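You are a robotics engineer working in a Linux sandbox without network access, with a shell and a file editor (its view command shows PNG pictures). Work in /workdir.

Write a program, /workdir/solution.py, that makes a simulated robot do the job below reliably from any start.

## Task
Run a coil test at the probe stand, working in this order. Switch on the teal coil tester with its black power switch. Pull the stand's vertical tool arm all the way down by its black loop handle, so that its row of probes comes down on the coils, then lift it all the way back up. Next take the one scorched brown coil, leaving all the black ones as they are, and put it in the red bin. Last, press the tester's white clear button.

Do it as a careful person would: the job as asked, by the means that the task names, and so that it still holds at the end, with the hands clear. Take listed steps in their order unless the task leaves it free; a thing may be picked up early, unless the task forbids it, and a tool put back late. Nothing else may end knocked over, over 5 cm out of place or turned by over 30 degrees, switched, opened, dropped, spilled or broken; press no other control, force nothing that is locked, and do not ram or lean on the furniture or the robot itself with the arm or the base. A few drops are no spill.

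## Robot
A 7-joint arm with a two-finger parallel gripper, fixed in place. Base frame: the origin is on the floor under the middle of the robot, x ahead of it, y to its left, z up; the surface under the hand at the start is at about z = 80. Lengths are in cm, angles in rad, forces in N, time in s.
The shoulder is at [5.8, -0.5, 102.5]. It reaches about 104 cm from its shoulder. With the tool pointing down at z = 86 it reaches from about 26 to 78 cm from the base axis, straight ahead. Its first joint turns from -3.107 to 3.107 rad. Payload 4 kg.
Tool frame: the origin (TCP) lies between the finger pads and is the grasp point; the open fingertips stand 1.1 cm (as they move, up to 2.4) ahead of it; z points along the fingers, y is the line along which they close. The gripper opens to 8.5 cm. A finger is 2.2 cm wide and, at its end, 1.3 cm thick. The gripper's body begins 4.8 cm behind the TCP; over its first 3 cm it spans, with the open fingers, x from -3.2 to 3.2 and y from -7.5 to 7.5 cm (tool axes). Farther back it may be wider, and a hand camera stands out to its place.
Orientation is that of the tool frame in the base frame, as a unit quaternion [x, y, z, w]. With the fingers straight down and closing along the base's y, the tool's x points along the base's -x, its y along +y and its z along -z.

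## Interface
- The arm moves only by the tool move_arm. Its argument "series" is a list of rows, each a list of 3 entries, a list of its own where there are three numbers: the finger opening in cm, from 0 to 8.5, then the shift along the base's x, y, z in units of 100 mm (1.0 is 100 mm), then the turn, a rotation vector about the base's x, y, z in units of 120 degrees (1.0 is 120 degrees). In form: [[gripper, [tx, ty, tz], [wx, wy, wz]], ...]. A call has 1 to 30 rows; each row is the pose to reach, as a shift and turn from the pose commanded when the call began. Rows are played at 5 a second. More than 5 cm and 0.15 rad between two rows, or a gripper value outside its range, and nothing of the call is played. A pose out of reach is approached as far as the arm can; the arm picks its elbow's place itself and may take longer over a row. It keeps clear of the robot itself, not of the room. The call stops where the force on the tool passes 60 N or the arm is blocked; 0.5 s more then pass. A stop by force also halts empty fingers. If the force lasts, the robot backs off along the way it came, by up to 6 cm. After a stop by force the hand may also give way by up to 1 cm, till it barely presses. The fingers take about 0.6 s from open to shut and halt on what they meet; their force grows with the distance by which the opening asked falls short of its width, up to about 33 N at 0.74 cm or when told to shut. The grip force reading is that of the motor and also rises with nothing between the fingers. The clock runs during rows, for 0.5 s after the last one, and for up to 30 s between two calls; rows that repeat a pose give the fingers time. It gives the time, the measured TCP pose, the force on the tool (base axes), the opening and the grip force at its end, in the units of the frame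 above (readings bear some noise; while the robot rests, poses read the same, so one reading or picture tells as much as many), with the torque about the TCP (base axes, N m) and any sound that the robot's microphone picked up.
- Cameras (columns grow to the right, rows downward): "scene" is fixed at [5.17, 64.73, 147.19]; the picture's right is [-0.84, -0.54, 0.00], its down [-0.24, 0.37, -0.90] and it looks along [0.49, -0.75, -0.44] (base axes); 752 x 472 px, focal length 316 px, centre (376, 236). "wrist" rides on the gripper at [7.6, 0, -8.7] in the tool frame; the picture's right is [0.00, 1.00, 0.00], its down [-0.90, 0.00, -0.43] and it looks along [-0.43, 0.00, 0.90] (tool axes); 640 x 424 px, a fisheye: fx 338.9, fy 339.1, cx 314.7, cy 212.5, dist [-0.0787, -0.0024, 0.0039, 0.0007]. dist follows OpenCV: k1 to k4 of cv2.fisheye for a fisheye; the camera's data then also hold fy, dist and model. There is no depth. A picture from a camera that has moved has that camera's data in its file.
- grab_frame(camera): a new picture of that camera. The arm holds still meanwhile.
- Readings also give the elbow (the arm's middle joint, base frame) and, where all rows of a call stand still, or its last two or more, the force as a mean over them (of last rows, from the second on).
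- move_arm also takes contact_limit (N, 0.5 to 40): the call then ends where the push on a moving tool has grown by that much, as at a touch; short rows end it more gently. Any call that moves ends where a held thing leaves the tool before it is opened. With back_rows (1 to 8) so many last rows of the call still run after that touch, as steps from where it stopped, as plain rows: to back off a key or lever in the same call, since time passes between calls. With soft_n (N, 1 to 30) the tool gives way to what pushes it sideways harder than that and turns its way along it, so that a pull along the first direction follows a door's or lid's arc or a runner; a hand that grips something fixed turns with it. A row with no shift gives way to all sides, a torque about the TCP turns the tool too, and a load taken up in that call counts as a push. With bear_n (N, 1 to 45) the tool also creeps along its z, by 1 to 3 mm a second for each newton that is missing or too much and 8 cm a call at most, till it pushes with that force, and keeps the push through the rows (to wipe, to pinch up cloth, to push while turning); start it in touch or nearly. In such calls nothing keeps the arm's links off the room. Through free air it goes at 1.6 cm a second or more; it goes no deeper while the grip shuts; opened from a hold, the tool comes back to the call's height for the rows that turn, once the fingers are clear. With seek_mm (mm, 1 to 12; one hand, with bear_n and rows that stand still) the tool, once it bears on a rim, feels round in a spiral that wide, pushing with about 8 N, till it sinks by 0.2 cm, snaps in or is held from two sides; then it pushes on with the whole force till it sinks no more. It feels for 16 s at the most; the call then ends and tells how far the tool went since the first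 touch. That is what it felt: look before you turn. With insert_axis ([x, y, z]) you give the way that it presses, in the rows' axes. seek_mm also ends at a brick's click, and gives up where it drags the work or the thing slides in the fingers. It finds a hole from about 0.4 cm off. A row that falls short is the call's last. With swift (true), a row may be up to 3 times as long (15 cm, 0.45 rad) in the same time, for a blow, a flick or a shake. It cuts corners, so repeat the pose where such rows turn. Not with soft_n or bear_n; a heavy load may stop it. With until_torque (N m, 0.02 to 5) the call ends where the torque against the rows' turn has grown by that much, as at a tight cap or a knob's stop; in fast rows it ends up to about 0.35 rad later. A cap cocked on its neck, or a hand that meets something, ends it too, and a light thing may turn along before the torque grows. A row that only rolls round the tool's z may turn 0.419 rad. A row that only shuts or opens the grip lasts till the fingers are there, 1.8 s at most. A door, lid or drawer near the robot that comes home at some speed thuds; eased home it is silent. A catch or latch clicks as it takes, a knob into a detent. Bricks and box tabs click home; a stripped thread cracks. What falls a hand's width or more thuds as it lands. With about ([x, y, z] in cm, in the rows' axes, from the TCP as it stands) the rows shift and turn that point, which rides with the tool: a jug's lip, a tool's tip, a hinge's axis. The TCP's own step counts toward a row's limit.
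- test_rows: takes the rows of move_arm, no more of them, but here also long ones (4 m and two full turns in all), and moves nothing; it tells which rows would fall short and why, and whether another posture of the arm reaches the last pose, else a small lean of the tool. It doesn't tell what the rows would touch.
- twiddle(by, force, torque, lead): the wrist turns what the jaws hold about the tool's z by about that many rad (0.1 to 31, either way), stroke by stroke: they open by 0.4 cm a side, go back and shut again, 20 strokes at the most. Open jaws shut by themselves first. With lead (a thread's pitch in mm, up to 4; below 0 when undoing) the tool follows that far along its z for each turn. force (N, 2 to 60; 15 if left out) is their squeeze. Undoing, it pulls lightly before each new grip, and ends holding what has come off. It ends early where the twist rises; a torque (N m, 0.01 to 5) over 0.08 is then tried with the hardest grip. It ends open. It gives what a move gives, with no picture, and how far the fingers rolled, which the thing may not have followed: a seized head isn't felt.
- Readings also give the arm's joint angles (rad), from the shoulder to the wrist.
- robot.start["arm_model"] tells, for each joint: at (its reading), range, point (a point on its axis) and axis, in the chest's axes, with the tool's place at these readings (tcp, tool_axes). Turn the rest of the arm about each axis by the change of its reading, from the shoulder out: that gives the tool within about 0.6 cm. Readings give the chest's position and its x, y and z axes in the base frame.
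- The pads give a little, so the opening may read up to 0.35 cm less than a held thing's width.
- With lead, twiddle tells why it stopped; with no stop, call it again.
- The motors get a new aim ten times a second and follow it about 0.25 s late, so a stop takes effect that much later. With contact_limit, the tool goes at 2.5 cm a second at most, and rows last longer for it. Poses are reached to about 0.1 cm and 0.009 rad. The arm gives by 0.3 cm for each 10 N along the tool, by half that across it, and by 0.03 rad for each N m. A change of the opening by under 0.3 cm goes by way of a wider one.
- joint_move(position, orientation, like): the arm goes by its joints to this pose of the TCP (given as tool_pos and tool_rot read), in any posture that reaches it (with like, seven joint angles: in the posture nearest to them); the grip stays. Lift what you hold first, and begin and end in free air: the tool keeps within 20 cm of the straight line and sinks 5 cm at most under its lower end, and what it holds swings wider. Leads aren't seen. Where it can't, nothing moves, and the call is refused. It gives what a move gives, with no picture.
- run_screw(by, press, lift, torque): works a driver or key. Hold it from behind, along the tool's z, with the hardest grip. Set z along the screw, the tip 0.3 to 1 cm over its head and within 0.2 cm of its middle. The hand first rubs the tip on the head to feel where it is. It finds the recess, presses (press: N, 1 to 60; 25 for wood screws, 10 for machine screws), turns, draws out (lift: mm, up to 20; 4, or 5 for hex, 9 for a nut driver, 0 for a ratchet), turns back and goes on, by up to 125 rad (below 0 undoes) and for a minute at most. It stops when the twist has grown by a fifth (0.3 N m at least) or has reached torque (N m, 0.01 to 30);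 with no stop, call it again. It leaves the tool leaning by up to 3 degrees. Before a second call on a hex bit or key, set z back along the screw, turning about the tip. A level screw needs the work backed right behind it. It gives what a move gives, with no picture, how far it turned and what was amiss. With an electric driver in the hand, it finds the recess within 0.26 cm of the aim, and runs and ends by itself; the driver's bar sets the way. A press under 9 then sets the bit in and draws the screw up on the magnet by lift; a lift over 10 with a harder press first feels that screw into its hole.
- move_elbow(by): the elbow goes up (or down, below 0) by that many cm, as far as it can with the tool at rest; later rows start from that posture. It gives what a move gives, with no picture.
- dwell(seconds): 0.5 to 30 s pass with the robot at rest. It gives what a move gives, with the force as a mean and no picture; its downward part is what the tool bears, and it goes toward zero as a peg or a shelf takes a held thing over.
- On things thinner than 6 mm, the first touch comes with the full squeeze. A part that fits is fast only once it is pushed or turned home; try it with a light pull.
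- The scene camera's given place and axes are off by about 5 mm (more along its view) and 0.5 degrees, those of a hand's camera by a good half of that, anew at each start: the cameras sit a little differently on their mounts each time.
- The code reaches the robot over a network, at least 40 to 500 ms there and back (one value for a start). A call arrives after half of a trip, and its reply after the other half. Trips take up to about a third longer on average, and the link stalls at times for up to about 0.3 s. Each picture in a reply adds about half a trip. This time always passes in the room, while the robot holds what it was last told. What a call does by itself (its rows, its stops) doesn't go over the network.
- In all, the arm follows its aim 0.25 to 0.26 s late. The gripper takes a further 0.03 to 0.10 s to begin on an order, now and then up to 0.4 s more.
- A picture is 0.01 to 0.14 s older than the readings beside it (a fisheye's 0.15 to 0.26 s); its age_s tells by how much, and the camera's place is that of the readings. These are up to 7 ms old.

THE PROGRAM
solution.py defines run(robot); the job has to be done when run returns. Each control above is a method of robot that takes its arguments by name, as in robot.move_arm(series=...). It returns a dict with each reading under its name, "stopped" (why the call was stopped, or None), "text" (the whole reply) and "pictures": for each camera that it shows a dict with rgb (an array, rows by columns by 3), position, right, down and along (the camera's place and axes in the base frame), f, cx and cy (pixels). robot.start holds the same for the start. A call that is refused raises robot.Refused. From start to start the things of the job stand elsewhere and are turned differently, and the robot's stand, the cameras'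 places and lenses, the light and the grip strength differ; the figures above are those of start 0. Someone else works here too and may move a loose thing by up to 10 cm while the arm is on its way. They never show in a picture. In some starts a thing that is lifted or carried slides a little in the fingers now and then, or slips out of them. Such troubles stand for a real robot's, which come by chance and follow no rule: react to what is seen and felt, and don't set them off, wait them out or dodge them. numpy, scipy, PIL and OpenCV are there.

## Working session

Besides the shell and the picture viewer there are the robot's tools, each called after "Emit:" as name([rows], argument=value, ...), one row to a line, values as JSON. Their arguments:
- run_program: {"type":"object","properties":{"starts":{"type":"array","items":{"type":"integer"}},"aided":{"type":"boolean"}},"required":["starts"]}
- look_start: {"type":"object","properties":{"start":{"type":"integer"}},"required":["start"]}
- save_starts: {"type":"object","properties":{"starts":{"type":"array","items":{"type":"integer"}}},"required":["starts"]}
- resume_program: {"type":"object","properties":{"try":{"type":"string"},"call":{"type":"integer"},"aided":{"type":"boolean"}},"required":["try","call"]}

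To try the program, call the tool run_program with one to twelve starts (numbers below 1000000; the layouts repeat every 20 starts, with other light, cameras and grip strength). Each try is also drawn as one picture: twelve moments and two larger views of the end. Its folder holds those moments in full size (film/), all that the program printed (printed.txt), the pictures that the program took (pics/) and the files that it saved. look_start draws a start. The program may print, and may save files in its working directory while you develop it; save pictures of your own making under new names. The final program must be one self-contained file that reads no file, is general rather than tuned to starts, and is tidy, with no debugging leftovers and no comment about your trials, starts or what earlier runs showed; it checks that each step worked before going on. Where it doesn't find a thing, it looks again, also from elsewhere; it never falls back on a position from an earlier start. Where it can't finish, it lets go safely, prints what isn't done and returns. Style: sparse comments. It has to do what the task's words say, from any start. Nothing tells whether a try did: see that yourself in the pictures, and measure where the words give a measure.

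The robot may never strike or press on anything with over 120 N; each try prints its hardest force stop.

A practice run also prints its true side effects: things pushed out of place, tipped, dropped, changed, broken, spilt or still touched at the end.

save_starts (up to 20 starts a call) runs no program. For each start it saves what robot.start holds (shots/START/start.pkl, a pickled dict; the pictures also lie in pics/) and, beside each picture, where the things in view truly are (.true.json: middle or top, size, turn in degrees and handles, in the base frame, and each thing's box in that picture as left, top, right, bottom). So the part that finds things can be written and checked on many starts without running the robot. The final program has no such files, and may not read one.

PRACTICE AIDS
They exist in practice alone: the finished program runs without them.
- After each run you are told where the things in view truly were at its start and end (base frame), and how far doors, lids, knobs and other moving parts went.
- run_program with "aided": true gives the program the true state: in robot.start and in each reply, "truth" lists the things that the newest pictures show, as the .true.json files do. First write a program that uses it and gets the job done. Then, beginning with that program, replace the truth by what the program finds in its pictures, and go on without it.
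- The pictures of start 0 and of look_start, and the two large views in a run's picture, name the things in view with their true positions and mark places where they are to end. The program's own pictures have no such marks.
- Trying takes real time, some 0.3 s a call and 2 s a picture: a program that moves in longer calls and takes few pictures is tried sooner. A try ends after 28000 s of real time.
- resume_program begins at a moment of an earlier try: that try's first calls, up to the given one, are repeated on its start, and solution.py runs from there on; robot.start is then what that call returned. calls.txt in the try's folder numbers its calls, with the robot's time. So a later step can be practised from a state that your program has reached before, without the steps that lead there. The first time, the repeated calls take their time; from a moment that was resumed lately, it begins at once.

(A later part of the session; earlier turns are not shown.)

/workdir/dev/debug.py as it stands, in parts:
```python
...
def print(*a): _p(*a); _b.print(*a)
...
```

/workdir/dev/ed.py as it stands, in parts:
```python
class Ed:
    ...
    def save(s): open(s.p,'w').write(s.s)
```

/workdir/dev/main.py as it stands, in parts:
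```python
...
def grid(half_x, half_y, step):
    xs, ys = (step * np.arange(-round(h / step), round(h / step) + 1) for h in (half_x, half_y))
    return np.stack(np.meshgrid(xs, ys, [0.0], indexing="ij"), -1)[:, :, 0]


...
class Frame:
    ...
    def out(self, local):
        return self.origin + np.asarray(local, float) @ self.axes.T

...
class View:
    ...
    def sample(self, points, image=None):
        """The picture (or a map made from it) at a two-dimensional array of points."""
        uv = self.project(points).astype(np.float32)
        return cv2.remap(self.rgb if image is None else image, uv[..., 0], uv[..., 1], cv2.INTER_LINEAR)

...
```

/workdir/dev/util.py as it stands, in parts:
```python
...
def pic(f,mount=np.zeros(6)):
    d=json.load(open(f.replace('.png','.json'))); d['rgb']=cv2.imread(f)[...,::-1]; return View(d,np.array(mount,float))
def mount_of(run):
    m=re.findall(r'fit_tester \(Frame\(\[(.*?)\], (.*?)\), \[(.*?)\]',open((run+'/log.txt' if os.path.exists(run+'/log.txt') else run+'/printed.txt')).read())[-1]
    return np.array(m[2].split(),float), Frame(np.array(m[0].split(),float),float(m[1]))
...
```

```bash
cd /workdir && cat runs/0*/log.txt | grep -o 'STOP.*' | sed -E 's/[0-9]+(\.[0-9]+)?/N/g' | cut -c1-200 | sort | uniq -c | sort -rn | head -20; tail -8 runs/012_start514/log.txt | cut -c1-600; cat runs/012_start514/printed.txt
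```

```text
     46 STOP stopped in row N: the torque grew by the amount asked; the commanded pose is now the meas heard: click
     32 STOP test drop
      9 STOP stopped in row N: the force on the tool changed by as much as was asked; the commanded pos
      3 STOP stopped in row N: the held thing left the tool; the commanded pose is now the measured one
      2 STOP stopped in row N: the held thing left the tool; the commanded pose is now the measured on heard: thud
      1 STOP stopped in row N: the torque grew by the amount asked; the commanded pose is now the meas heard: click stops so far: N
      1 STOP stopped in row N: the held thing left the tool; the commanded pose is now the measured one heard: thud
      1 STOP stopped in row N: the force on the tool changed by as much as was asked; the commanded po stops so far: N
      1 STOP stopped in row N: the force on the tool changed by as much as was asked; the commanded po
      1 STOP stopped in row N: the arm was blocked (arm near the robot's body); the commanded pose is n the forearm leant on something, up to N N stops so far: N
72 t136.5 2 [63.76, -27.62, 107.38] [50. -0. -0.] F [0.1, 0.0, -0.2] w 8.51 q [-3.06, -0.87, -1.58, 1.63, -1.74, 1.5, -1.56] 
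73 t137.3 4 [63.76, -27.62, 107.38] [50. -0. -0.] F [1.0, 0.2, -0.1] w 8.51 q [-3.06, -0.87, -1.58, 1.63, -1.74, 1.5, -1.56]  out of reach, approached as far as the arm can: row 1 (row 1: joint 1 at its end (1 is at the shoulder); short by 2.3 cm and 0.0 rad)
74 t138.4 2 [63.76, -27.62, 107.38] [50. -0. -0.] F [0.1, -0.1, -0.0] w 8.51 q [-3.06, -0.87, -1.58, 1.63, -1.74, 1.5, -1.56] 
75 t139.2 4 [63.76, -27.62, 107.38] [50. -0. -0.] F [0.2, 1.4, 0.6] w 8.51 q [-3.06, -0.87, -1.58, 1.63, -1.74, 1.5, -1.56]  out of reach, approached as far as the arm can: row 1 (row 1: joint 1 at its end (1 is at the shoulder); short by 2.3 cm and 0.0 rad)
76 t140.3 2 [63.76, -27.62, 107.38] [50. -0. -0.] F [-0.2, -0.0, -0.4] w 8.51 q [-3.06, -0.87, -1.58, 1.63, -1.74, 1.5, -1.56] 
Stopped: the arm did not get to [ 63.7 -32.2 107.5] (None). Not done: put the scorched coil in the bin; press the clear button; withdraw the hand.
77 t141.8 4 [63.76, -27.62, 107.38] [50. -0. -0.] F [-0.0, 0.0, -0.1] w 8.51 q [-3.06, -0.87, -1.58, 1.63, -1.74, 1.5, -1.56] 
78 t145.7 8 [57.93, -27.49, 112.59] [50. -0. -0.] F [-0.5, -0.4, -0.6] w 8.51 q [-3.04, -0.74, -1.48, 1.66, -1.61, 1.59, -1.55] 
Stopped: the arm did not get to [ 63.7 -32.2 107.5] (None). Not done: put the scorched coil in the bin; press the clear button; withdraw the hand.
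```

Emit:
run_program(starts=[408,514,518,5601,400,419])

```text
start 408: the program ran to its end; ended at 212 s after 109 calls; force stops 0; side effects: none; picture: runs/014_start408/film.png
truly, at the start (base frame, cm): tester power switch middle [54.9, -38.7, 88.1], turned to 0.0 degrees (shut 0.0, open 90.0); vertical tool arm middle [35.3, -67.7, 119.8], slid to 0.0 (shut 0.0, open 11.4); coil part middle [30.3, -72.6, 94.2], turned -135.0 degrees; reject bin middle [13.0, -58.6, 82.5], turned 16.0 degrees; tester clear button middle [48.6, -45.0, 87.1], slid to -0.0 (shut 0.0, open 0.4)
truly, at the end (base frame, cm): tester power switch middle [54.9, -38.7, 88.1], turned to 90.0 degrees (shut 0.0, open 90.0); vertical tool arm middle [35.3, -67.7, 119.8], slid to -0.0 (shut 0.0, open 11.4); coil part middle [21.7, -58.0, 80.7], turned -142.0 degrees; reject bin middle [12.9, -58.6, 82.5], turned 16.0 degrees; tester clear button middle [48.6, -45.0, 87.1], slid to -0.0 (shut 0.0, open 0.4); fifth test probe middle [36.5, -67.3, 108.0], slid to -0.0 (shut 0.0, open 0.6); sixth test probe middle [35.1, -68.7, 108.0], slid to -0.0 (shut 0.0, open 0.6); fourth test probe middle [39.4, -64.4, 108.0], slid to -0.0 (shut 0.0, open 0.6); third test probe middle [40.8, -63.0, 108.0], slid to -0.0 (shut 0.0, open 0.6); seventh test probe middle [32.2, -71.7, 108.0], slid to -0.0 (shut 0.0, open 0.6); eighth test probe middle [30.8, -73.0, 108.0], slid to -0.0 (shut 0.0, open 0.6); second test probe middle [43.7, -60.1, 108.0], slid to -0.0 (shut 0.0, open 0.6); first test probe middle [45.1, -58.7, 108.0], slid to -0.0 (shut 0.0, open 0.6); ninth test probe middle [27.8, -76.0, 108.0], slid to -0.0 (shut 0.0, open 0.6); tenth test probe middle [26.5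, -77.4, 108.0], slid to -0.0 (shut 0.0, open 0.6); coil part middle [39.4, -64.4, 94.1], turned -135.0 degrees
truly, parts that move: tester power switch turns from 0 (shut) to 90 (open) degrees: 0 at the start, 0 to 90 on the way, 90 at the end; vertical tool arm slides from 0 (shut) to 114 (open) mm: 0 at the start, 0 to 114 on the way, -0 at the end; tester clear button slides from 0 (shut) to 4 (open) mm: -0 at the start, -0 to -0 on the way, -0 at the end; infeed speed switch turns from 0 (shut) to 90 (open) degrees: 0 at the start, 0 to 0 on the way, 0 at the end; second test probe slides from 0 (shut) to 6 (open) mm: -0 at the start, -0 to 3 on the way, -0 at the end; third test probe slides from 0 (shut) to 6 (open) mm: -0 at the start, -0 to 3.7 on the way, -0 at the end; fourth test probe slides from 0 (shut) to 6 (open) mm: -0 at the start, -0 to 3.9 on the way, -0 at the end; infeed stop button slides from 0 (shut) to 4 (open) mm: -0 at the start, -0 to -0 on the way, -0 at the end
68 [14.71, -60.0, 102.02] stopped in row 8: the held thing left the tool; the commanded pose is now the measured one
Stopped: the scorched coil was not found. Not done: put the scorched coil in the bin; press the clear button; withdraw the hand.

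start 514: the program ran to its end; ended at 166 s after 89 calls; force stops 0; side effects: none; picture: runs/014_start514/film.png
truly, at the start (base frame, cm): tester power switch middle [71.2, 11.5, 88.1], turned to 0.0 degrees (shut 0.0, open 90.0); vertical tool arm middle [77.8, -22.9, 119.8], slid to 0.0 (shut 0.0, open 11.4); coil part middle [77.8, -29.9, 94.2], turned -90.0 degrees; reject bin middle [47.6, 8.8, 82.5], turned -57.0 degrees; tester clear button middle [71.2, 2.5, 87.1], slid to -0.0 (shut 0.0, open 0.4)
truly, at the end (base frame, cm): tester power switch middle [71.2, 11.5, 88.1], turned to 90.0 degrees (shut 0.0, open 90.0); vertical tool arm middle [77.8, -22.9, 119.8], slid to 0.0 (shut 0.0, open 11.4); coil part middle [48.7, 10.6, 81.1], turned -45.0 degrees; reject bin middle [47.6, 8.8, 82.5], turned -57.0 degrees; tester clear button middle [71.2, 2.5, 87.1], slid to -0.0 (shut 0.0, open 0.4); fifth test probe middle [78.4, -21.9, 108.0], slid to -0.0 (shut 0.0, open 0.6); sixth test probe middle [78.4, -23.8, 108.0], slid to -0.0 (shut 0.0, open 0.6)
truly, parts that move: tester power switch turns from 0 (shut) to 90 (open) degrees: 0 at the start, 0 to 90 on the way, 90 at the end; vertical tool arm slides from 0 (shut) to 114 (open) mm: 0 at the start, 0 to 114 on the way, 0 at the end; tester clear button slides from 0 (shut) to 4 (open) mm: -0 at the start, -0 to 4 on the way, -0 at the end; second test probe slides from 0 (shut) to 6 (open) mm: -0 at the start, -0 to 3 on the way, -0 at the end; third test probe slides from 0 (shut) to 6 (open) mm: -0 at the start, -0 to 3.7 on the way, -0 at the end; fourth test probe slides from 0 (shut) to 6 (open) mm: -0 at the start, -0 to 3.9 on the way, -0 at the end;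 fifth test probe slides from 0 (shut) to 6 (open) mm: -0 at the start, -0 to 3.8 on the way, -0 at the end; infeed speed switch turns from 0 (shut) to 90 (open) degrees: 0 at the start, 0 to 0 on the way, 0 at the end
The coil test is done.

start 518: the program ran to its end; ended at 167 s after 91 calls; force stops 0; side effects: none; picture: runs/014_start518/film.png
truly, at the start (base frame, cm): tester power switch middle [62.0, -24.5, 88.1], turned to 0.0 degrees (shut 0.0, open 90.0); vertical tool arm middle [42.4, -53.5, 119.8], slid to 0.0 (shut 0.0, open 11.4); coil part middle [37.4, -58.5, 94.2], turned -135.0 degrees; reject bin middle [2.1, -58.8, 82.5], turned -89.0 degrees; tester clear button middle [55.7, -30.9, 87.1], slid to -0.0 (shut 0.0, open 0.4)
truly, at the end (base frame, cm): tester power switch middle [62.0, -24.5, 88.1], turned to 90.0 degrees (shut 0.0, open 90.0); vertical tool arm middle [42.4, -53.5, 119.8], slid to 0.0 (shut 0.0, open 11.4); coil part middle [1.9, -58.9, 81.1], turned -179.0 degrees; reject bin middle [2.1, -58.8, 82.5], turned -89.0 degrees; tester clear button middle [55.7, -30.9, 87.1], slid to -0.0 (shut 0.0, open 0.4); first test probe middle [52.2, -44.6, 108.0], slid to -0.0 (shut 0.0, open 0.6); second test probe middle [50.8, -46.0, 108.0], slid to -0.0 (shut 0.0, open 0.6); third test probe middle [47.8, -48.9, 108.0], slid to -0.0 (shut 0.0, open 0.6); fourth test probe middle [46.5, -50.3, 108.0], slid to -0.0 (shut 0.0, open 0.6); fifth test probe middle [43.5, -53.2, 108.0], slid to -0.0 (shut 0.0, open 0.6); sixth test probe middle [42.2, -54.6, 108.0], slid to -0.0 (shut 0.0, open 0.6); seventh test probe middle [39.2, -57.5, 108.0], slid to -0.0 (shut 0.0, open 0.6); eighth test probe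 middle [37.8, -58.9, 108.0], slid to -0.0 (shut 0.0, open 0.6); coil part middle [50.8, -45.9, 94.1], turned -135.0 degrees; coil part middle [46.4, -50.3, 94.1], turned -135.0 degrees; ninth test probe middle [34.9, -61.8, 108.0], slid to -0.0 (shut 0.0, open 0.6)
truly, parts that move: tester power switch turns from 0 (shut) to 90 (open) degrees: 0 at the start, 0 to 90 on the way, 90 at the end; vertical tool arm slides from 0 (shut) to 114 (open) mm: 0 at the start, 0 to 114 on the way, 0 at the end; tester clear button slides from 0 (shut) to 4 (open) mm: -0 at the start, -0 to 4 on the way, -0 at the end; first test probe slides from 0 (shut) to 6 (open) mm: -0 at the start, -0 to -0 on the way, -0 at the end; second test probe slides from 0 (shut) to 6 (open) mm: -0 at the start, -0 to 3 on the way, -0 at the end; third test probe slides from 0 (shut) to 6 (open) mm: -0 at the start, -0 to 3.7 on the way, -0 at the end; fourth test probe slides from 0 (shut) to 6 (open) mm: -0 at the start, -0 to 3.9 on the way, -0 at the end; fifth test probe slides from 0 (shut) to 6 (open) mm: -0 at the start, -0 to 3.8 on the way, -0 at the end
The coil test is done.

start 5601: the program ran to its end; ended at 160 s after 90 calls; force stops 0; side effects: none; picture: runs/014_start5601/film.png
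truly, at the start (base frame, cm): tester power switch middle [69.1, -31.6, 88.1], turned to 0.0 degrees (shut 0.0, open 90.0); vertical tool arm middle [49.5, -60.6, 119.8], slid to 0.0 (shut 0.0, open 11.4); coil part middle [44.5, -65.6, 94.2], turned -135.0 degrees; reject bin middle [25.7, -55.0, 82.5], turned 125.0 degrees; tester clear button middle [62.7, -38.0, 87.1], slid to -0.0 (shut 0.0, open 0.4)
truly, at the end (base frame, cm): tester power switch middle [69.1, -31.6, 88.1], turned to 90.0 degrees (shut 0.0, open 90.0); vertical tool arm middle [49.5, -60.6, 119.8], slid to -0.0 (shut 0.0, open 11.4); coil part middle [25.5, -56.2, 81.1], turned -157.0 degrees; reject bin middle [25.8, -55.0, 82.5], turned 125.0 degrees; tester clear button middle [62.7, -38.0, 87.1], slid to -0.0 (shut 0.0, open 0.4); fifth test probe middle [50.6, -60.3, 108.0], slid to -0.0 (shut 0.0, open 0.6); sixth test probe middle [49.2, -61.7, 108.0], slid to -0.0 (shut 0.0, open 0.6)
truly, parts that move: tester power switch turns from 0 (shut) to 90 (open) degrees: 0 at the start, 0 to 90 on the way, 90 at the end; vertical tool arm slides from 0 (shut) to 114 (open) mm: 0 at the start, 0 to 114 on the way, -0 at the end; tester clear button slides from 0 (shut) to 4 (open) mm: -0 at the start, -0 to 4 on the way, -0 at the end; first test probe slides from 0 (shut) to 6 (open) mm: -0 at the start, -0 to -0 on the way, -0 at the end; second test probe slides from 0 (shut) to 6 (open) mm: -0 at the start, -0 to 3 on the way, -0 at the end; third test probe slides from 0 (shut) to 6 (open) mm: -0 at the start, -0 to 3.7 on the way, -0 at the end; fourth test probe slides from 0 (shut) to 6 (open) mm: -0 at the start, -0 to 3.9 on the way, -0 at the end; fifth test probe slides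 from 0 (shut) to 6 (open) mm: -0 at the start, -0 to 3.8 on the way, -0 at the end
The coil test is done.

start 400: the program ran to its end; ended at 162 s after 89 calls; force stops 0; side effects: none; picture: runs/014_start400/film.png
truly, at the start (base frame, cm): tester power switch middle [61.2, 16.5, 88.1], turned to 0.0 degrees (shut 0.0, open 90.0); vertical tool arm middle [67.8, -17.9, 119.8], slid to 0.0 (shut 0.0, open 11.4); coil part middle [67.8, -24.9, 94.2], turned -90.0 degrees; reject bin middle [33.9, -50.0, 82.5], turned 78.0 degrees; tester clear button middle [61.2, 7.5, 87.1], slid to -0.0 (shut 0.0, open 0.4)
truly, at the end (base frame, cm): tester power switch middle [61.2, 16.5, 88.1], turned to 89.9 degrees (shut 0.0, open 90.0); vertical tool arm middle [67.8, -17.9, 119.8], slid to -0.0 (shut 0.0, open 11.4); coil part middle [35.4, -51.2, 81.1], turned -125.0 degrees; reject bin middle [33.9, -50.0, 82.5], turned 78.0 degrees; tester clear button middle [61.2, 7.5, 87.1], slid to -0.0 (shut 0.0, open 0.4); first test probe middle [68.4, -4.7, 108.0], slid to -0.0 (shut 0.0, open 0.6); second test probe middle [68.4, -6.6, 108.0], slid to -0.0 (shut 0.0, open 0.6); third test probe middle [68.4, -10.8, 108.0], slid to -0.0 (shut 0.0, open 0.6); fourth test probe middle [68.4, -12.7, 108.0], slid to -0.0 (shut 0.0, open 0.6); fifth test probe middle [68.4, -16.9, 108.0], slid to -0.0 (shut 0.0, open 0.6); sixth test probe middle [68.4, -18.8, 108.0], slid to -0.0 (shut 0.0, open 0.6); seventh test probe middle [68.4, -23.0, 108.0], slid to -0.0 (shut 0.0, open 0.6); coil part middle [68.4, -6.6, 94.1], turned -90.0 degrees; eighth test probe middle [68.4, -24.9, 108.0], slid to -0.0 (shut 0.0, open 0.6); coil part middle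 [72.8, -6.6, 94.1], turned -90.0 degrees; coil part middle [68.4, -12.7, 94.1], turned -90.0 degrees
truly, parts that move: tester power switch turns from 0 (shut) to 90 (open) degrees: 0 at the start, 0 to 90 on the way, 89.9 at the end; vertical tool arm slides from 0 (shut) to 114 (open) mm: 0 at the start, 0 to 114 on the way, -0 at the end; tester clear button slides from 0 (shut) to 4 (open) mm: -0 at the start, -0 to 4 on the way, -0 at the end; first test probe slides from 0 (shut) to 6 (open) mm: -0 at the start, -0 to -0 on the way, -0 at the end; second test probe slides from 0 (shut) to 6 (open) mm: -0 at the start, -0 to 3 on the way, -0 at the end; third test probe slides from 0 (shut) to 6 (open) mm: -0 at the start, -0 to 3.7 on the way, -0 at the end; fourth test probe slides from 0 (shut) to 6 (open) mm: -0 at the start, -0 to 3.9 on the way, -0 at the end; infeed speed switch turns from 0 (shut) to 90 (open) degrees: 0 at the start, 0 to 0 on the way, 0 at the end
The coil test is done.

start 419: the program ran to its end; ended at 187 s after 88 calls; force stops 0; side effects: none; picture: runs/014_start419/film.png
truly, at the start (base frame, cm): tester power switch middle [66.2, 11.5, 88.1], turned to 0.0 degrees (shut 0.0, open 90.0); vertical tool arm middle [72.8, -22.9, 119.8], slid to 0.0 (shut 0.0, open 11.4); coil part middle [72.8, -29.9, 94.2], turned -90.0 degrees; reject bin middle [51.4, -60.2, 82.5], turned -27.0 degrees; tester clear button middle [66.2, 2.5, 87.1], slid to -0.0 (shut 0.0, open 0.4)
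truly, at the end (base frame, cm): tester power switch middle [66.2, 11.5, 88.1], turned to 90.0 degrees (shut 0.0, open 90.0); vertical tool arm middle [72.8, -22.9, 119.8], slid to 0.0 (shut 0.0, open 11.4); coil part middle [51.6, -61.2, 81.1], turned -139.0 degrees; reject bin middle [51.4, -60.2, 82.5], turned -27.0 degrees; tester clear button middle [66.2, 2.5, 87.1], slid to -0.0 (shut 0.0, open 0.4); second test probe middle [73.4, -11.6, 108.0], slid to -0.0 (shut 0.0, open 0.6); fourth test probe middle [73.4, -17.7, 108.0], slid to -0.0 (shut 0.0, open 0.6); fifth test probe middle [73.4, -21.9, 108.0], slid to -0.0 (shut 0.0, open 0.6); sixth test probe middle [73.4, -23.8, 108.0], slid to -0.0 (shut 0.0, open 0.6); seventh test probe middle [73.4, -28.0, 108.0], slid to -0.0 (shut 0.0, open 0.6); coil part middle [73.4, -11.6, 94.1], turned -90.0 degrees
truly, parts that move: tester power switch turns from 0 (shut) to 90 (open) degrees: 0 at the start, 0 to 90 on the way, 90 at the end; vertical tool arm slides from 0 (shut) to 114 (open) mm: 0 at the start, 0 to 114 on the way, 0 at the end; tester clear button slides from 0 (shut) to 4 (open) mm: -0 at the start, -0 to 4 on the way, -0 at the end; second test probe slides from 0 (shut) to 6 (open) mm: -0 at the start, -0 to 3 on the way, -0 at the end; third test probe slides from 0 (shut) to 6 (open) mm: -0 at the start, -0 to 3.7 on the way, -0 at the end; fourth test probe slides from 0 (shut) to 6 (open) mm: -0 at the start, -0 to 3.9 on the way, -0 at the end; infeed speed switch turns from 0 (shut) to 90 (open) degrees: 0 at the start, 0 to 0 on the way, 0 at the end; infeed stop button slides from 0 (shut) to 4 (open) mm: -0 at the start, -0 to -0 on the way, -0 at the end
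The coil test is done.
```

```bash
cd /workdir && head -20 runs/014_start408/log.txt | cut -c1-260; echo ...; sed -n '/^56 /,$p' runs/014_start408/log.txt | sed -E 's/F \[[^]]*\] //' | cut -c1-260; ls runs/014_start408/pics
```

```text
    match_panel (0.78, Frame([ 52.8 -41.6  86.5], -45.0)) [0.2s]
    find_tester (0.78, Frame([ 52.8 -41.6  86.5], -45.0)) [0.2s]
1 t21.4 0 [17.32, -40.88, 127.03] [  4. -14. -50.] F [-0.1, 0.8, 0.7] w 8.51 q [-1.2, 0.13, 0.14, 1.02, -0.03, 1.73, -2.69] 
2 t22.4 1 [17.35, -40.75, 127.03] [  4. -14. -50.] F [-1.2, -0.4, 0.2] w 8.51 q [-1.19, 0.13, 0.14, 1.02, -0.02, 1.73, -2.69] 
3 t24.8 0 [37.84, -28.24, 126.98] [ 11. -10. -16.] F [-0.2, 0.2, -0.2] w 8.51 q [-0.73, 0.14, 0.0, 1.02, -0.0, 1.73, -2.7] 
4 t25.8 1 [37.79, -28.15, 127.1] [ 11. -10. -17.] F [-0.7, -0.1, 0.1] w 8.51 q [-0.72, 0.14, 0.0, 1.01, 0.0, 1.73, -2.71] 
5 t28.6 10 [43.4, -35.19, 98.3] [ 22. -20. -22.] F [0.4, -0.4, -0.7] w 8.51 q [-0.73, 0.24, 0.04, 1.95, -0.08, 0.43, -2.69] 
6 picture wrist
    match_panel (0.66, Frame([ 52.4 -42.4  86.5], -43.5)) [0.2s]
    read_labels [0, 1, 2] [0.0s]
7 t31.2 6 [49.92, -40.96, 96.6] [  6.  -6. -17.] F [-0.2, -0.5, 0.5] w 8.51 q [-0.73, 0.65, 0.05, 1.2, -0.04, 1.15, -2.66] 
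8 picture wrist
    match_panel (0.78, Frame([ 52.2 -42.   86.5], -45.0)) [0.2s]
    read_labels [0, 1, 2, 3] [0.0s]
9 t35.2 13 [49.55, -41.39, 96.64] [ 11. -10.  58.] F [-0.1, -0.1, 0.0] w 8.51 q [-0.92, 0.59, -0.26, 1.36, 0.18, 0.95, -1.49] 
10 picture wrist
    match_panel (0.80, Frame([ 52.  -41.4  86.5], -46.5)) [0.2s]
    read_labels [0, 1, 2, 3] [0.0s]
11 t39.6 14 [49.73, -39.17, 93.58] [ 19. -16. 138.] F [0.3, -0.2, -0.4] w 8.51 q [-1.1, 0.56, -0.56, 1.67, 0.56, 0.6, -0.46] 
12 picture wrist
...
56 picture wrist
    find_handle (Frame([ 30.45 -62.53 115.85], -45.2), 0.70) [0.2s]
    find_bin (1.10, Frame([ 13.1 -58.6  80. ], 106.0)) [0.5s]
57 t134.6 16 [25.24, -57.65, 107.44] [ 34. -36. -46.] w 8.52 q [-1.24, 0.32, 0.35, 1.76, -1.16, 0.7, -1.62] 
58 picture wrist
59 t136.8 5 [18.97, -64.04, 107.33] [ 34. -36. -46.] w 8.52 q [-1.38, 0.47, 0.39, 1.55, -1.17, 0.89, -1.59] 
60 picture wrist
    find_rings (ring([ 28.48 -73.53  96.07] miss 0.02 dir -56 (blob[210 167], blob[317 164])), ring([ 76.67 -56.94  90.58] miss 0.14 dir -1 (blob[529 190], blob[560 192]))) [0.0s]
    find_coil ring([ 28.48 -73.53  96.07] miss 0.02 dir -56 (blob[210 167], blob[317 164])) [0.1s]
    plan_grasp ([ 35.23 -35.48 -45.21], 2.60, [1.5 2.  4. ]) [0.0s]
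61 t139.0 4 [23.32, -68.32, 103.36] [ 34. -36. -46.] w 2.55 q [-1.34, 0.6, 0.36, 1.46, -1.23, 0.81, -1.6] 
62 picture wrist
    seen_again ring([ 28.5  -73.55  96.05] miss 0.02 dir -52 (blob[210 167], blob[317 164], blob[314 185])) [0.0s]
63 t141.0 4 [25.95, -70.73, 100.47] [ 34. -36. -46.] w 2.55 q [-1.31, 0.68, 0.34, 1.4, -1.26, 0.77, -1.6] 
64 picture wrist
    seen_again ring([ 28.56 -73.63  96.01] miss 0.03 dir -51 (blob[210 167], blob[317 164], blob[314 185], blob[310 218])) [0.0s]
65 t144.0 9 [27.7, -72.77, 97.86] [ 34. -36. -46.] w 2.55 q [-1.3, 0.76, 0.33, 1.34, -1.29, 0.74, -1.6] 
66 t145.8 4 [27.69, -72.76, 97.85] [ 34. -36. -46.] w 0.67 q [-1.3, 0.76, 0.33, 1.34, -1.29, 0.74, -1.6] 
67 t148.0 7 [27.26, -72.27, 101.16] [ 34. -36. -46.] w 0.67 q [-1.29, 0.71, 0.36, 1.32, -1.23, 0.78, -1.68] 
68 t150.5 8 [14.71, -60.0, 102.02] [ 34. -36. -46.] w 0.03 q [-1.49, 0.45, 0.36, 1.77, -1.31, 0.87, -1.28] STOP stopped in row 8: the held thing left the tool; the commanded pose is now the measured one
69 t152.1 4 [12.91, -57.76, 104.44] [ 34. -36. -46.] w 0.03 q [-1.52, 0.38, 0.39, 1.79, -1.25, 0.92, -1.32] 
70 t155.2 11 [13.7, -59.33, 101.45] [ -0.  -0. -63.] w 0.03 q [-1.16, 0.8, 0.75, 0.88, -0.51, 1.61, -2.54] 
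71 picture wrist
    find_bin (1.11, Frame([ 12.9 -58.4  80. ], 106.0)) [0.2s]
    bin_holds_coil False [0.0s]
72 t157.4 4 [19.08, -58.44, 101.51] [  0.   0. -62.] w 0.03 q [-1.07, 0.8, 0.75, 0.88, -0.51, 1.61, -2.61] 
73 picture wrist
74 t159.7 5 [11.15, -62.87, 101.72] [  0.   0. -62.] w 0.03 q [-1.28, 0.89, 0.72, 0.65, -0.55, 1.71, -2.52] 
75 picture wrist
    find_rings (ring([ 79.73 -57.38  89.66] miss 0.02 dir 0 (blob[617 340], blob[637 328]))) [0.0s]
76 t163.0 11 [20.35, -62.8, 107.47] [ 35. -36. -45.] w 8.53 q [-1.36, 0.44, 0.39, 1.59, -1.18, 0.88, -1.56] 
77 picture wrist
78 t165.2 5 [13.75, -69.24, 107.38] [ 35. -35. -45.] w 8.53 q [-1.51, 0.61, 0.42, 1.32, -1.18, 1.05, -1.59] 
79 picture wrist
    find_rings () [0.0s]
80 t169.1 13 [8.81, -48.61, 101.57] [  0.   0. -73.] w 8.53 q [-1.02, 0.53, 0.83, 1.39, -0.39, 1.39, -2.56] 
81 picture wrist
82 t171.3 5 [-0.04, -51.16, 101.52] [  0.   0. -73.] w 8.53 q [-1.24, 0.6, 0.82, 1.28, -0.43, 1.44, -2.38] 
83 picture wrist
    find_rings () [0.0s]
84 t175.1 13 [25.5, -57.84, 107.53] [ 35. -35. -45.] w 8.53 q [-1.19, 0.34, 0.43, 1.75, -1.19, 0.75, -1.6] 
85 picture wrist
86 t177.3 5 [18.97, -64.43, 107.45] [ 35. -35. -45.] w 8.53 q [-1.35, 0.49, 0.46, 1.52, -1.2, 0.95, -1.57] 
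87 picture wrist
    find_rings (ring([ 79.91 -57.18  89.59] miss 0.11 dir 31 (blob[525 189], blob[556 190])), ring([  76.82 -142.96  116.94] miss 0.09 dir 124 (blob[242 329], blob[270 331]))) [0.0s]
88 t181.1 12 [6.16, -65.83, 100.53] [ -1. -15. -74.] w 8.53 q [-1.19, 0.78, 0.85, 1.05, -0.63, 1.27, -2.52] 
89 picture wrist
90 t183.2 5 [-2.58, -68.34, 101.27] [ -1. -15. -74.] w 8.53 q [-1.41, 0.84, 0.82, 0.86, -0.67, 1.37, -2.43] 
91 picture wrist
    find_rings () [0.0s]
92 t187.1 13 [30.6, -43.77, 101.58] [ -0.   0. -47.] w 8.53 q [-0.61, 0.56, 0.78, 1.34, -0.38, 1.41, -2.58] 
93 picture wrist
94 t189.2 5 [23.96, -50.27, 101.5] [  0.   0. -46.] w 8.53 q [-0.83, 0.63, 0.77, 1.2, -0.43, 1.47, -2.41] 
95 picture wrist
    find_rings (ring([ 18.89 -57.48  81.3 ] miss 0.05 dir -53 (blob[136 179], blob[218 175]))) [0.0s]
96 t191.3 4 [23.22, -55.8, 101.5] [  0.   0. -57.] w 8.53 q [-0.95, 0.77, 0.78, 0.96, -0.51, 1.58, -2.58] 
97 picture wrist
98 t193.5 5 [15.37, -60.75, 101.08] [  0.   0. -57.] w 8.53 q [-1.16, 0.85, 0.76, 0.79, -0.55, 1.65, -2.47] 
99 t194.8 2 [15.36, -60.75, 101.1] [  0.   0. -57.] w 8.53 q [-1.16, 0.85, 0.76, 0.79, -0.55, 1.65, -2.47] 
100 t196.2 3 [15.58, -60.58, 101.78] [  0.   0. -58.] w 8.53 q [-1.16, 0.84, 0.77, 0.78, -0.55, 1.67, -2.48] 
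101 picture wrist
    find_rings (ring([ 80.13 -57.47  89.71] miss 0.07 dir -4 (blob[586 369], blob[612 353]))) [0.0s]
102 t199.7 11 [33.23, -49.98, 107.91] [ 35. -35. -45.] w 8.53 q [-0.9, 0.19, 0.43, 1.93, -1.16, 0.51, -1.73] 
103 t200.9 2 [33.23, -50.0, 107.89] [ 35. -35. -45.] w 8.53 q [-0.9, 0.19, 0.43, 1.93, -1.16, 0.51, -1.73] 
104 t202.3 3 [32.84, -50.09, 107.49] [ 35. -36. -45.] w 8.53 q [-0.92, 0.19, 0.42, 1.95, -1.2, 0.5, -1.67] 
105 picture wrist
106 t205.2 5 [26.65, -56.33, 107.31] [ 35. -36. -45.] w 8.53 q [-1.1, 0.31, 0.49, 1.81, -1.24, 0.72, -1.56] 
107 picture wrist
    find_rings () [0.0s]
Stopped: the scorched coil was not found. Not done: put the scorched coil in the bin; press the clear button; withdraw the hand.
108 t208.1 4 [26.65, -56.33, 107.31] [ 35. -36. -45.] w 8.53 q [-1.1, 0.31, 0.49, 1.81, -1.24, 0.72, -1.56] 
109 t212.1 9 [22.08, -52.08, 112.7] [ 35. -36. -45.] w 8.53 q [-1.11, 0.15, 0.56, 1.82, -1.05, 0.83, -1.68] 
000_scene.json
000_scene.png
000_wrist.json
000_wrist.png
008_wrist.json
008_wrist.png
010_wrist.json
010_wrist.png
013_wrist.json
013_wrist.png
015_wrist.json
015_wrist.png
018_wrist.json
018_wrist.png
027_wrist.json
027_wrist.png
031_wrist.json
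031_wrist.png
034_wrist.json
034_wrist.png
036_wrist.json
036_wrist.png
039_wrist.json
039_wrist.png
070_wrist.json
070_wrist.png
073_wrist.json
073_wrist.png
075_wrist.json
075_wrist.png
078_wrist.json
078_wrist.png
080_wrist.json
080_wrist.png
082_wrist.json
082_wrist.png
091_wrist.json
091_wrist.png
093_wrist.json
093_wrist.png
095_wrist.json
095_wrist.png
097_wrist.json
097_wrist.png
100_wrist.json
100_wrist.png
102_wrist.json
102_wrist.png
104_wrist.json
104_wrist.png
107_wrist.json
107_wrist.png
109_wrist.json
109_wrist.png
111_wrist.json
111_wrist.png
113_wrist.json
113_wrist.png
116_wrist.json
116_wrist.png
118_wrist.json
118_wrist.png
120_wrist.json
120_wrist.png
124_wrist.json
124_wrist.png
129_wrist.json
129_wrist.png
131_wrist.json
131_wrist.png
```

View /workdir/runs/014_start408/film.png

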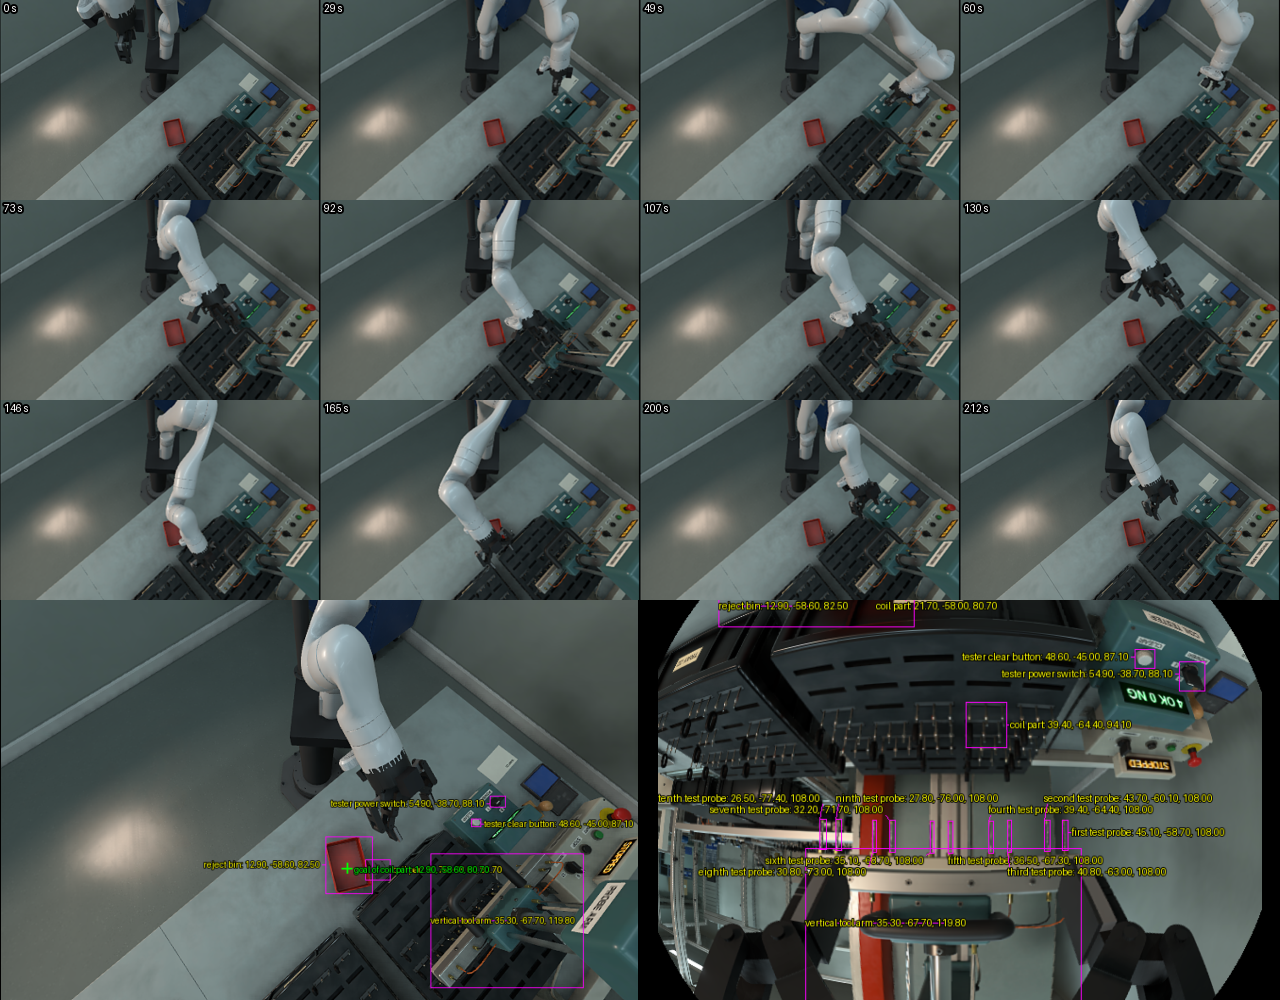

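```bash
cd /workdir && cat dev/mont.py | head -30; cd runs/014_start408/pics && python3 - <<'E'
from PIL import Image
names=['091','093','095','111','113','116','118','120','124']
import glob
print(sorted(glob.glob('*.png'))[-22:])
ims=[Image.open(f'{n}_wrist.png') for n in ['091','093','095','118','120','124']]
W=Image.new('RGB',(1280,424*3))
for i,im in enumerate(ims): W.paste(im,((i%2)*640,(i//2)*424))
W.save('/tmp/m.png')
E
```

```text
import sys,cv2,numpy as np
out=sys.argv[1]; cols=int(sys.argv[2]); sc=float(sys.argv[3])
ims=[cv2.imread(f) for f in sys.argv[4:]]
ims=[cv2.resize(i,None,fx=sc,fy=sc,interpolation=cv2.INTER_CUBIC if sc>1 else cv2.INTER_AREA) for i in ims]
H=max(i.shape[0] for i in ims);W=max(i.shape[1] for i in ims)
ims=[cv2.copyMakeBorder(i,0,H-i.shape[0],0,W-i.shape[1],cv2.BORDER_CONSTANT) for i in ims]
while len(ims)%cols: ims.append(ims[0]*0)
cv2.imwrite(out,np.vstack([np.hstack(ims[k:k+cols]) for k in range(0,len(ims),cols)]))
['073_wrist.png', '075_wrist.png', '078_wrist.png', '080_wrist.png', '082_wrist.png', '091_wrist.png', '093_wrist.png', '095_wrist.png', '097_wrist.png', '100_wrist.png', '102_wrist.png', '104_wrist.png', '107_wrist.png', '109_wrist.png', '111_wrist.png', '113_wrist.png', '116_wrist.png', '118_wrist.png', '120_wrist.png', '124_wrist.png', '129_wrist.png', '131_wrist.png']
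```

View /tmp/m.png

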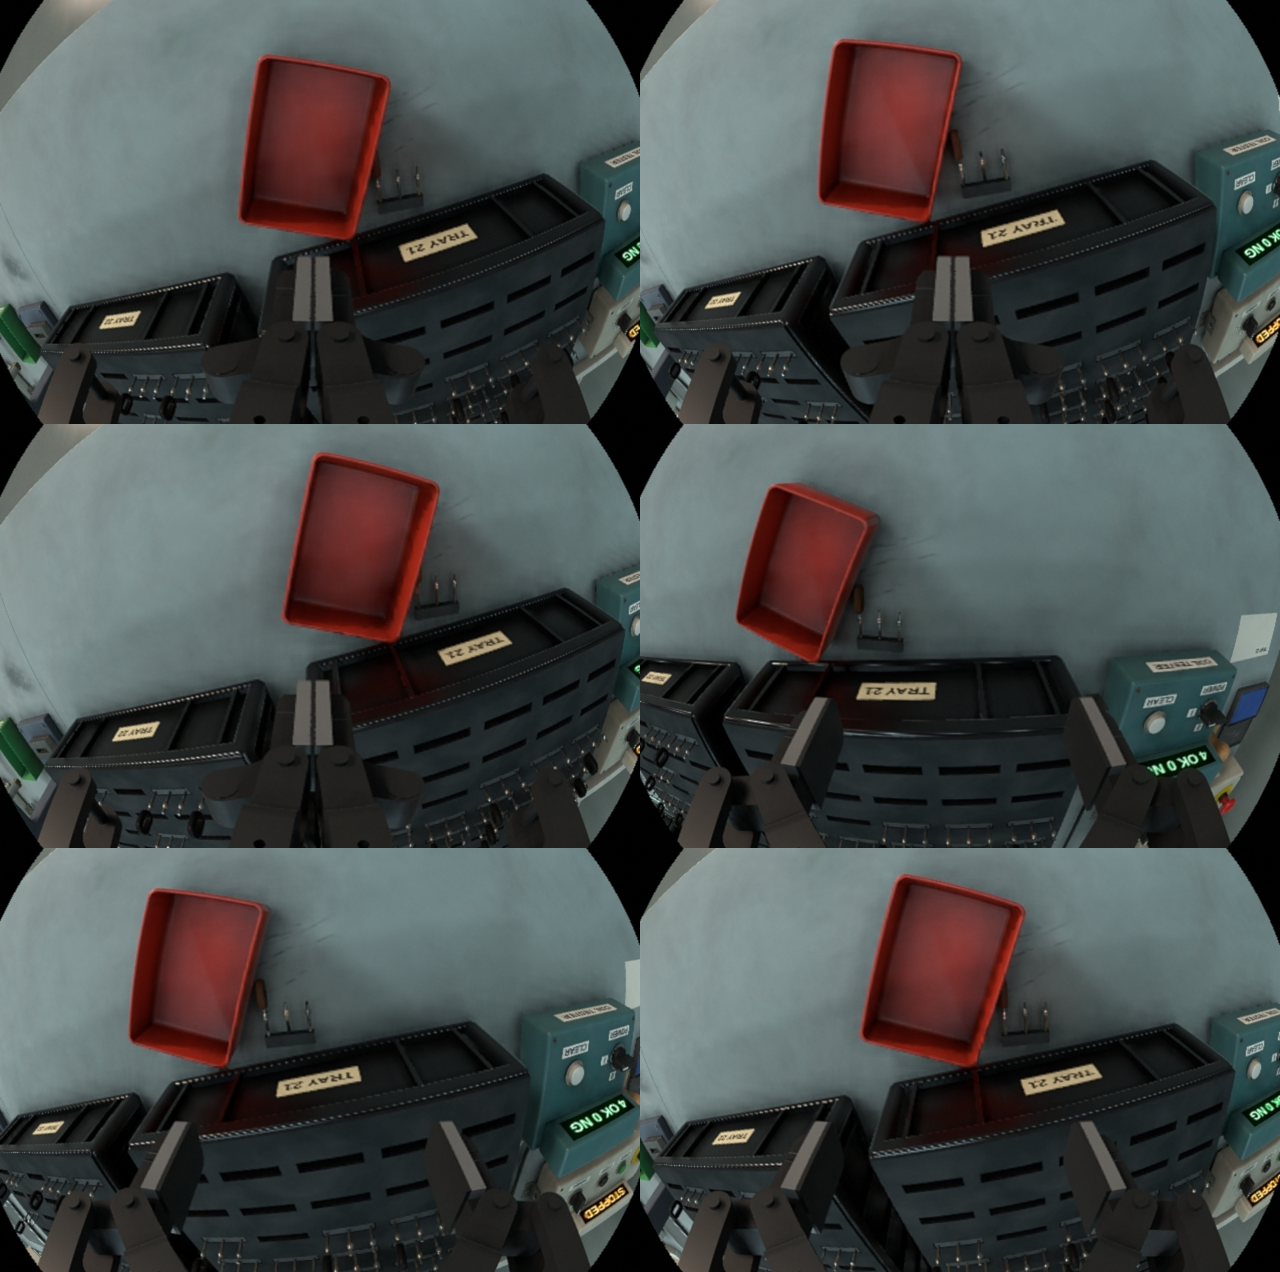

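```bash
cd /workdir && cat dev/util.py | head -40; cat runs/014_start408/pics/118_wrist.json | cut -c1-600; grep fit_tester runs/014_start408/log.txt
```

```text
import sys,json,glob,pickle,os,re,time
sys.path.insert(0,'/workdir/dev')
from main import *
np.set_printoptions(precision=2,suppress=True,linewidth=220)
def pic(f,mount=np.zeros(6)):
    d=json.load(open(f.replace('.png','.json'))); d['rgb']=cv2.imread(f)[...,::-1]; return View(d,np.array(mount,float))
def mount_of(run):
    m=re.findall(r'fit_tester \(Frame\(\[(.*?)\], (.*?)\), \[(.*?)\]',open((run+'/log.txt' if os.path.exists(run+'/log.txt') else run+'/printed.txt')).read())[-1]
    return np.array(m[2].split(),float), Frame(np.array(m[0].split(),float),float(m[1]))
def truth(i):
    d={}
    for c in ('scene','wrist'):
        for t in json.load(open(f'/workdir/shots/{i%20}/pics/000_{c}.true.json'))['things']: d[t['name']]=t
    a=np.array(d['tester power switch']['centre']);b=np.array(d['tester clear button']['centre'])
    o=(a+b)/2;o[2]=86.5; yaw=round(bearing(a-b)-90)
    return dict(tester=Frame(o,yaw),handle=Frame(d['vertical tool arm']['handles'][0],yaw),coil=Frame(d['coil part']['centre'],yaw),bin=Frame(np.array(d['reject bin']['centre'])-2.5*UP,d['reject bin']['yaw']))
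def crop(v,P,half=110,sc=3,marks=()):
    c=np.round(v.project(P)).astype(int); im=cv2.copyMakeBorder(v.rgb[...,::-1].astype(np.uint8),400,400,400,400,0)
    im=im[c[1]+400-half:c[1]+400+half,c[0]+400-half:c[0]+400+half]; im=cv2.resize(im,None,fx=sc,fy=sc,interpolation=cv2.INTER_CUBIC); im=(255*(im/255.)**.75).astype(np.uint8)
    for pts,col in marks:
        for u in v.project(np.reshape(pts,(-1,3))): cv2.circle(im,tuple(np.round((u-c+half+.5)*sc-.5).astype(int).tolist()),2,col,-1)
    return im
{"position": [18.71, -44.71, 110.12], "right": [0.724, 0.6898, 0.0039], "down": [0.623, -0.6562, 0.4258], "along": [0.2962, -0.3059, -0.9048], "f": 338.9, "cx": 314.7, "cy": 212.5, "fy": 339.1, "dist": [-0.0787, -0.0024, 0.0039, 0.0007], "model": "fisheye", "age_s": 0.204}
    fit_tester (Frame([ 51.75 -41.78  86.5 ], -45.3), [ 0.11 -0.33  0.33  0.03  0.14 -0.3 ], 0.14) [0.1s]
```

```bash
cd /workdir && cat > /tmp/a.py <<'E'
import sys; sys.path.insert(0,'/workdir/dev')
from util import *
run='runs/014_start408'; m,_=mount_of(run)
f=Frame([21.7,-58,80.9],-142+90)
ims=[]
for n in ['093','118','120']:
    v=pic(f'{run}/pics/{n}_wrist.png',m)
    P=f.out(grid(5,5,0.025))
    im=v.sample(P)[...,::-1]; im=(255*(im/255)**.7).astype(np.uint8).copy()
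    for k in range(0,401,40):
        cv2.line(im,(k,0),(k,8),(0,255,255));cv2.line(im,(0,k),(8,k),(0,255,255))
        for j in range(0,401,40): cv2.circle(im,(k,j),1,(0,255,255),-1)
    ims.append(im)
cv2.imwrite('/tmp/m.png',np.hstack(ims))
E
python3 /tmp/a.py; grep -h "truth coil" runs/009_*/log.txt runs/010_*/log.txt | awk '{print $6,$8}' | sort | uniq -c | sort -rn | head -20
```

```text
    389 94.2] 13
     67 92.7] 84
     66 81.1] 84
     29 80.7] 84
     10 92.7] 85
      7 82.3] 90
      5 92.6] 85
      3 90.9] 59
      3 83.4] 146
      3 82.7] 90
      2 99.3] 77
      2 98.9] 72
      2 98.9] 65
      2 98.7] 59
      2 98.5] 46
      2 98.4] 78
      2 92.9] 46
      2 90.6] 60
      2 83.0] 59
      1 99.7] 93
```

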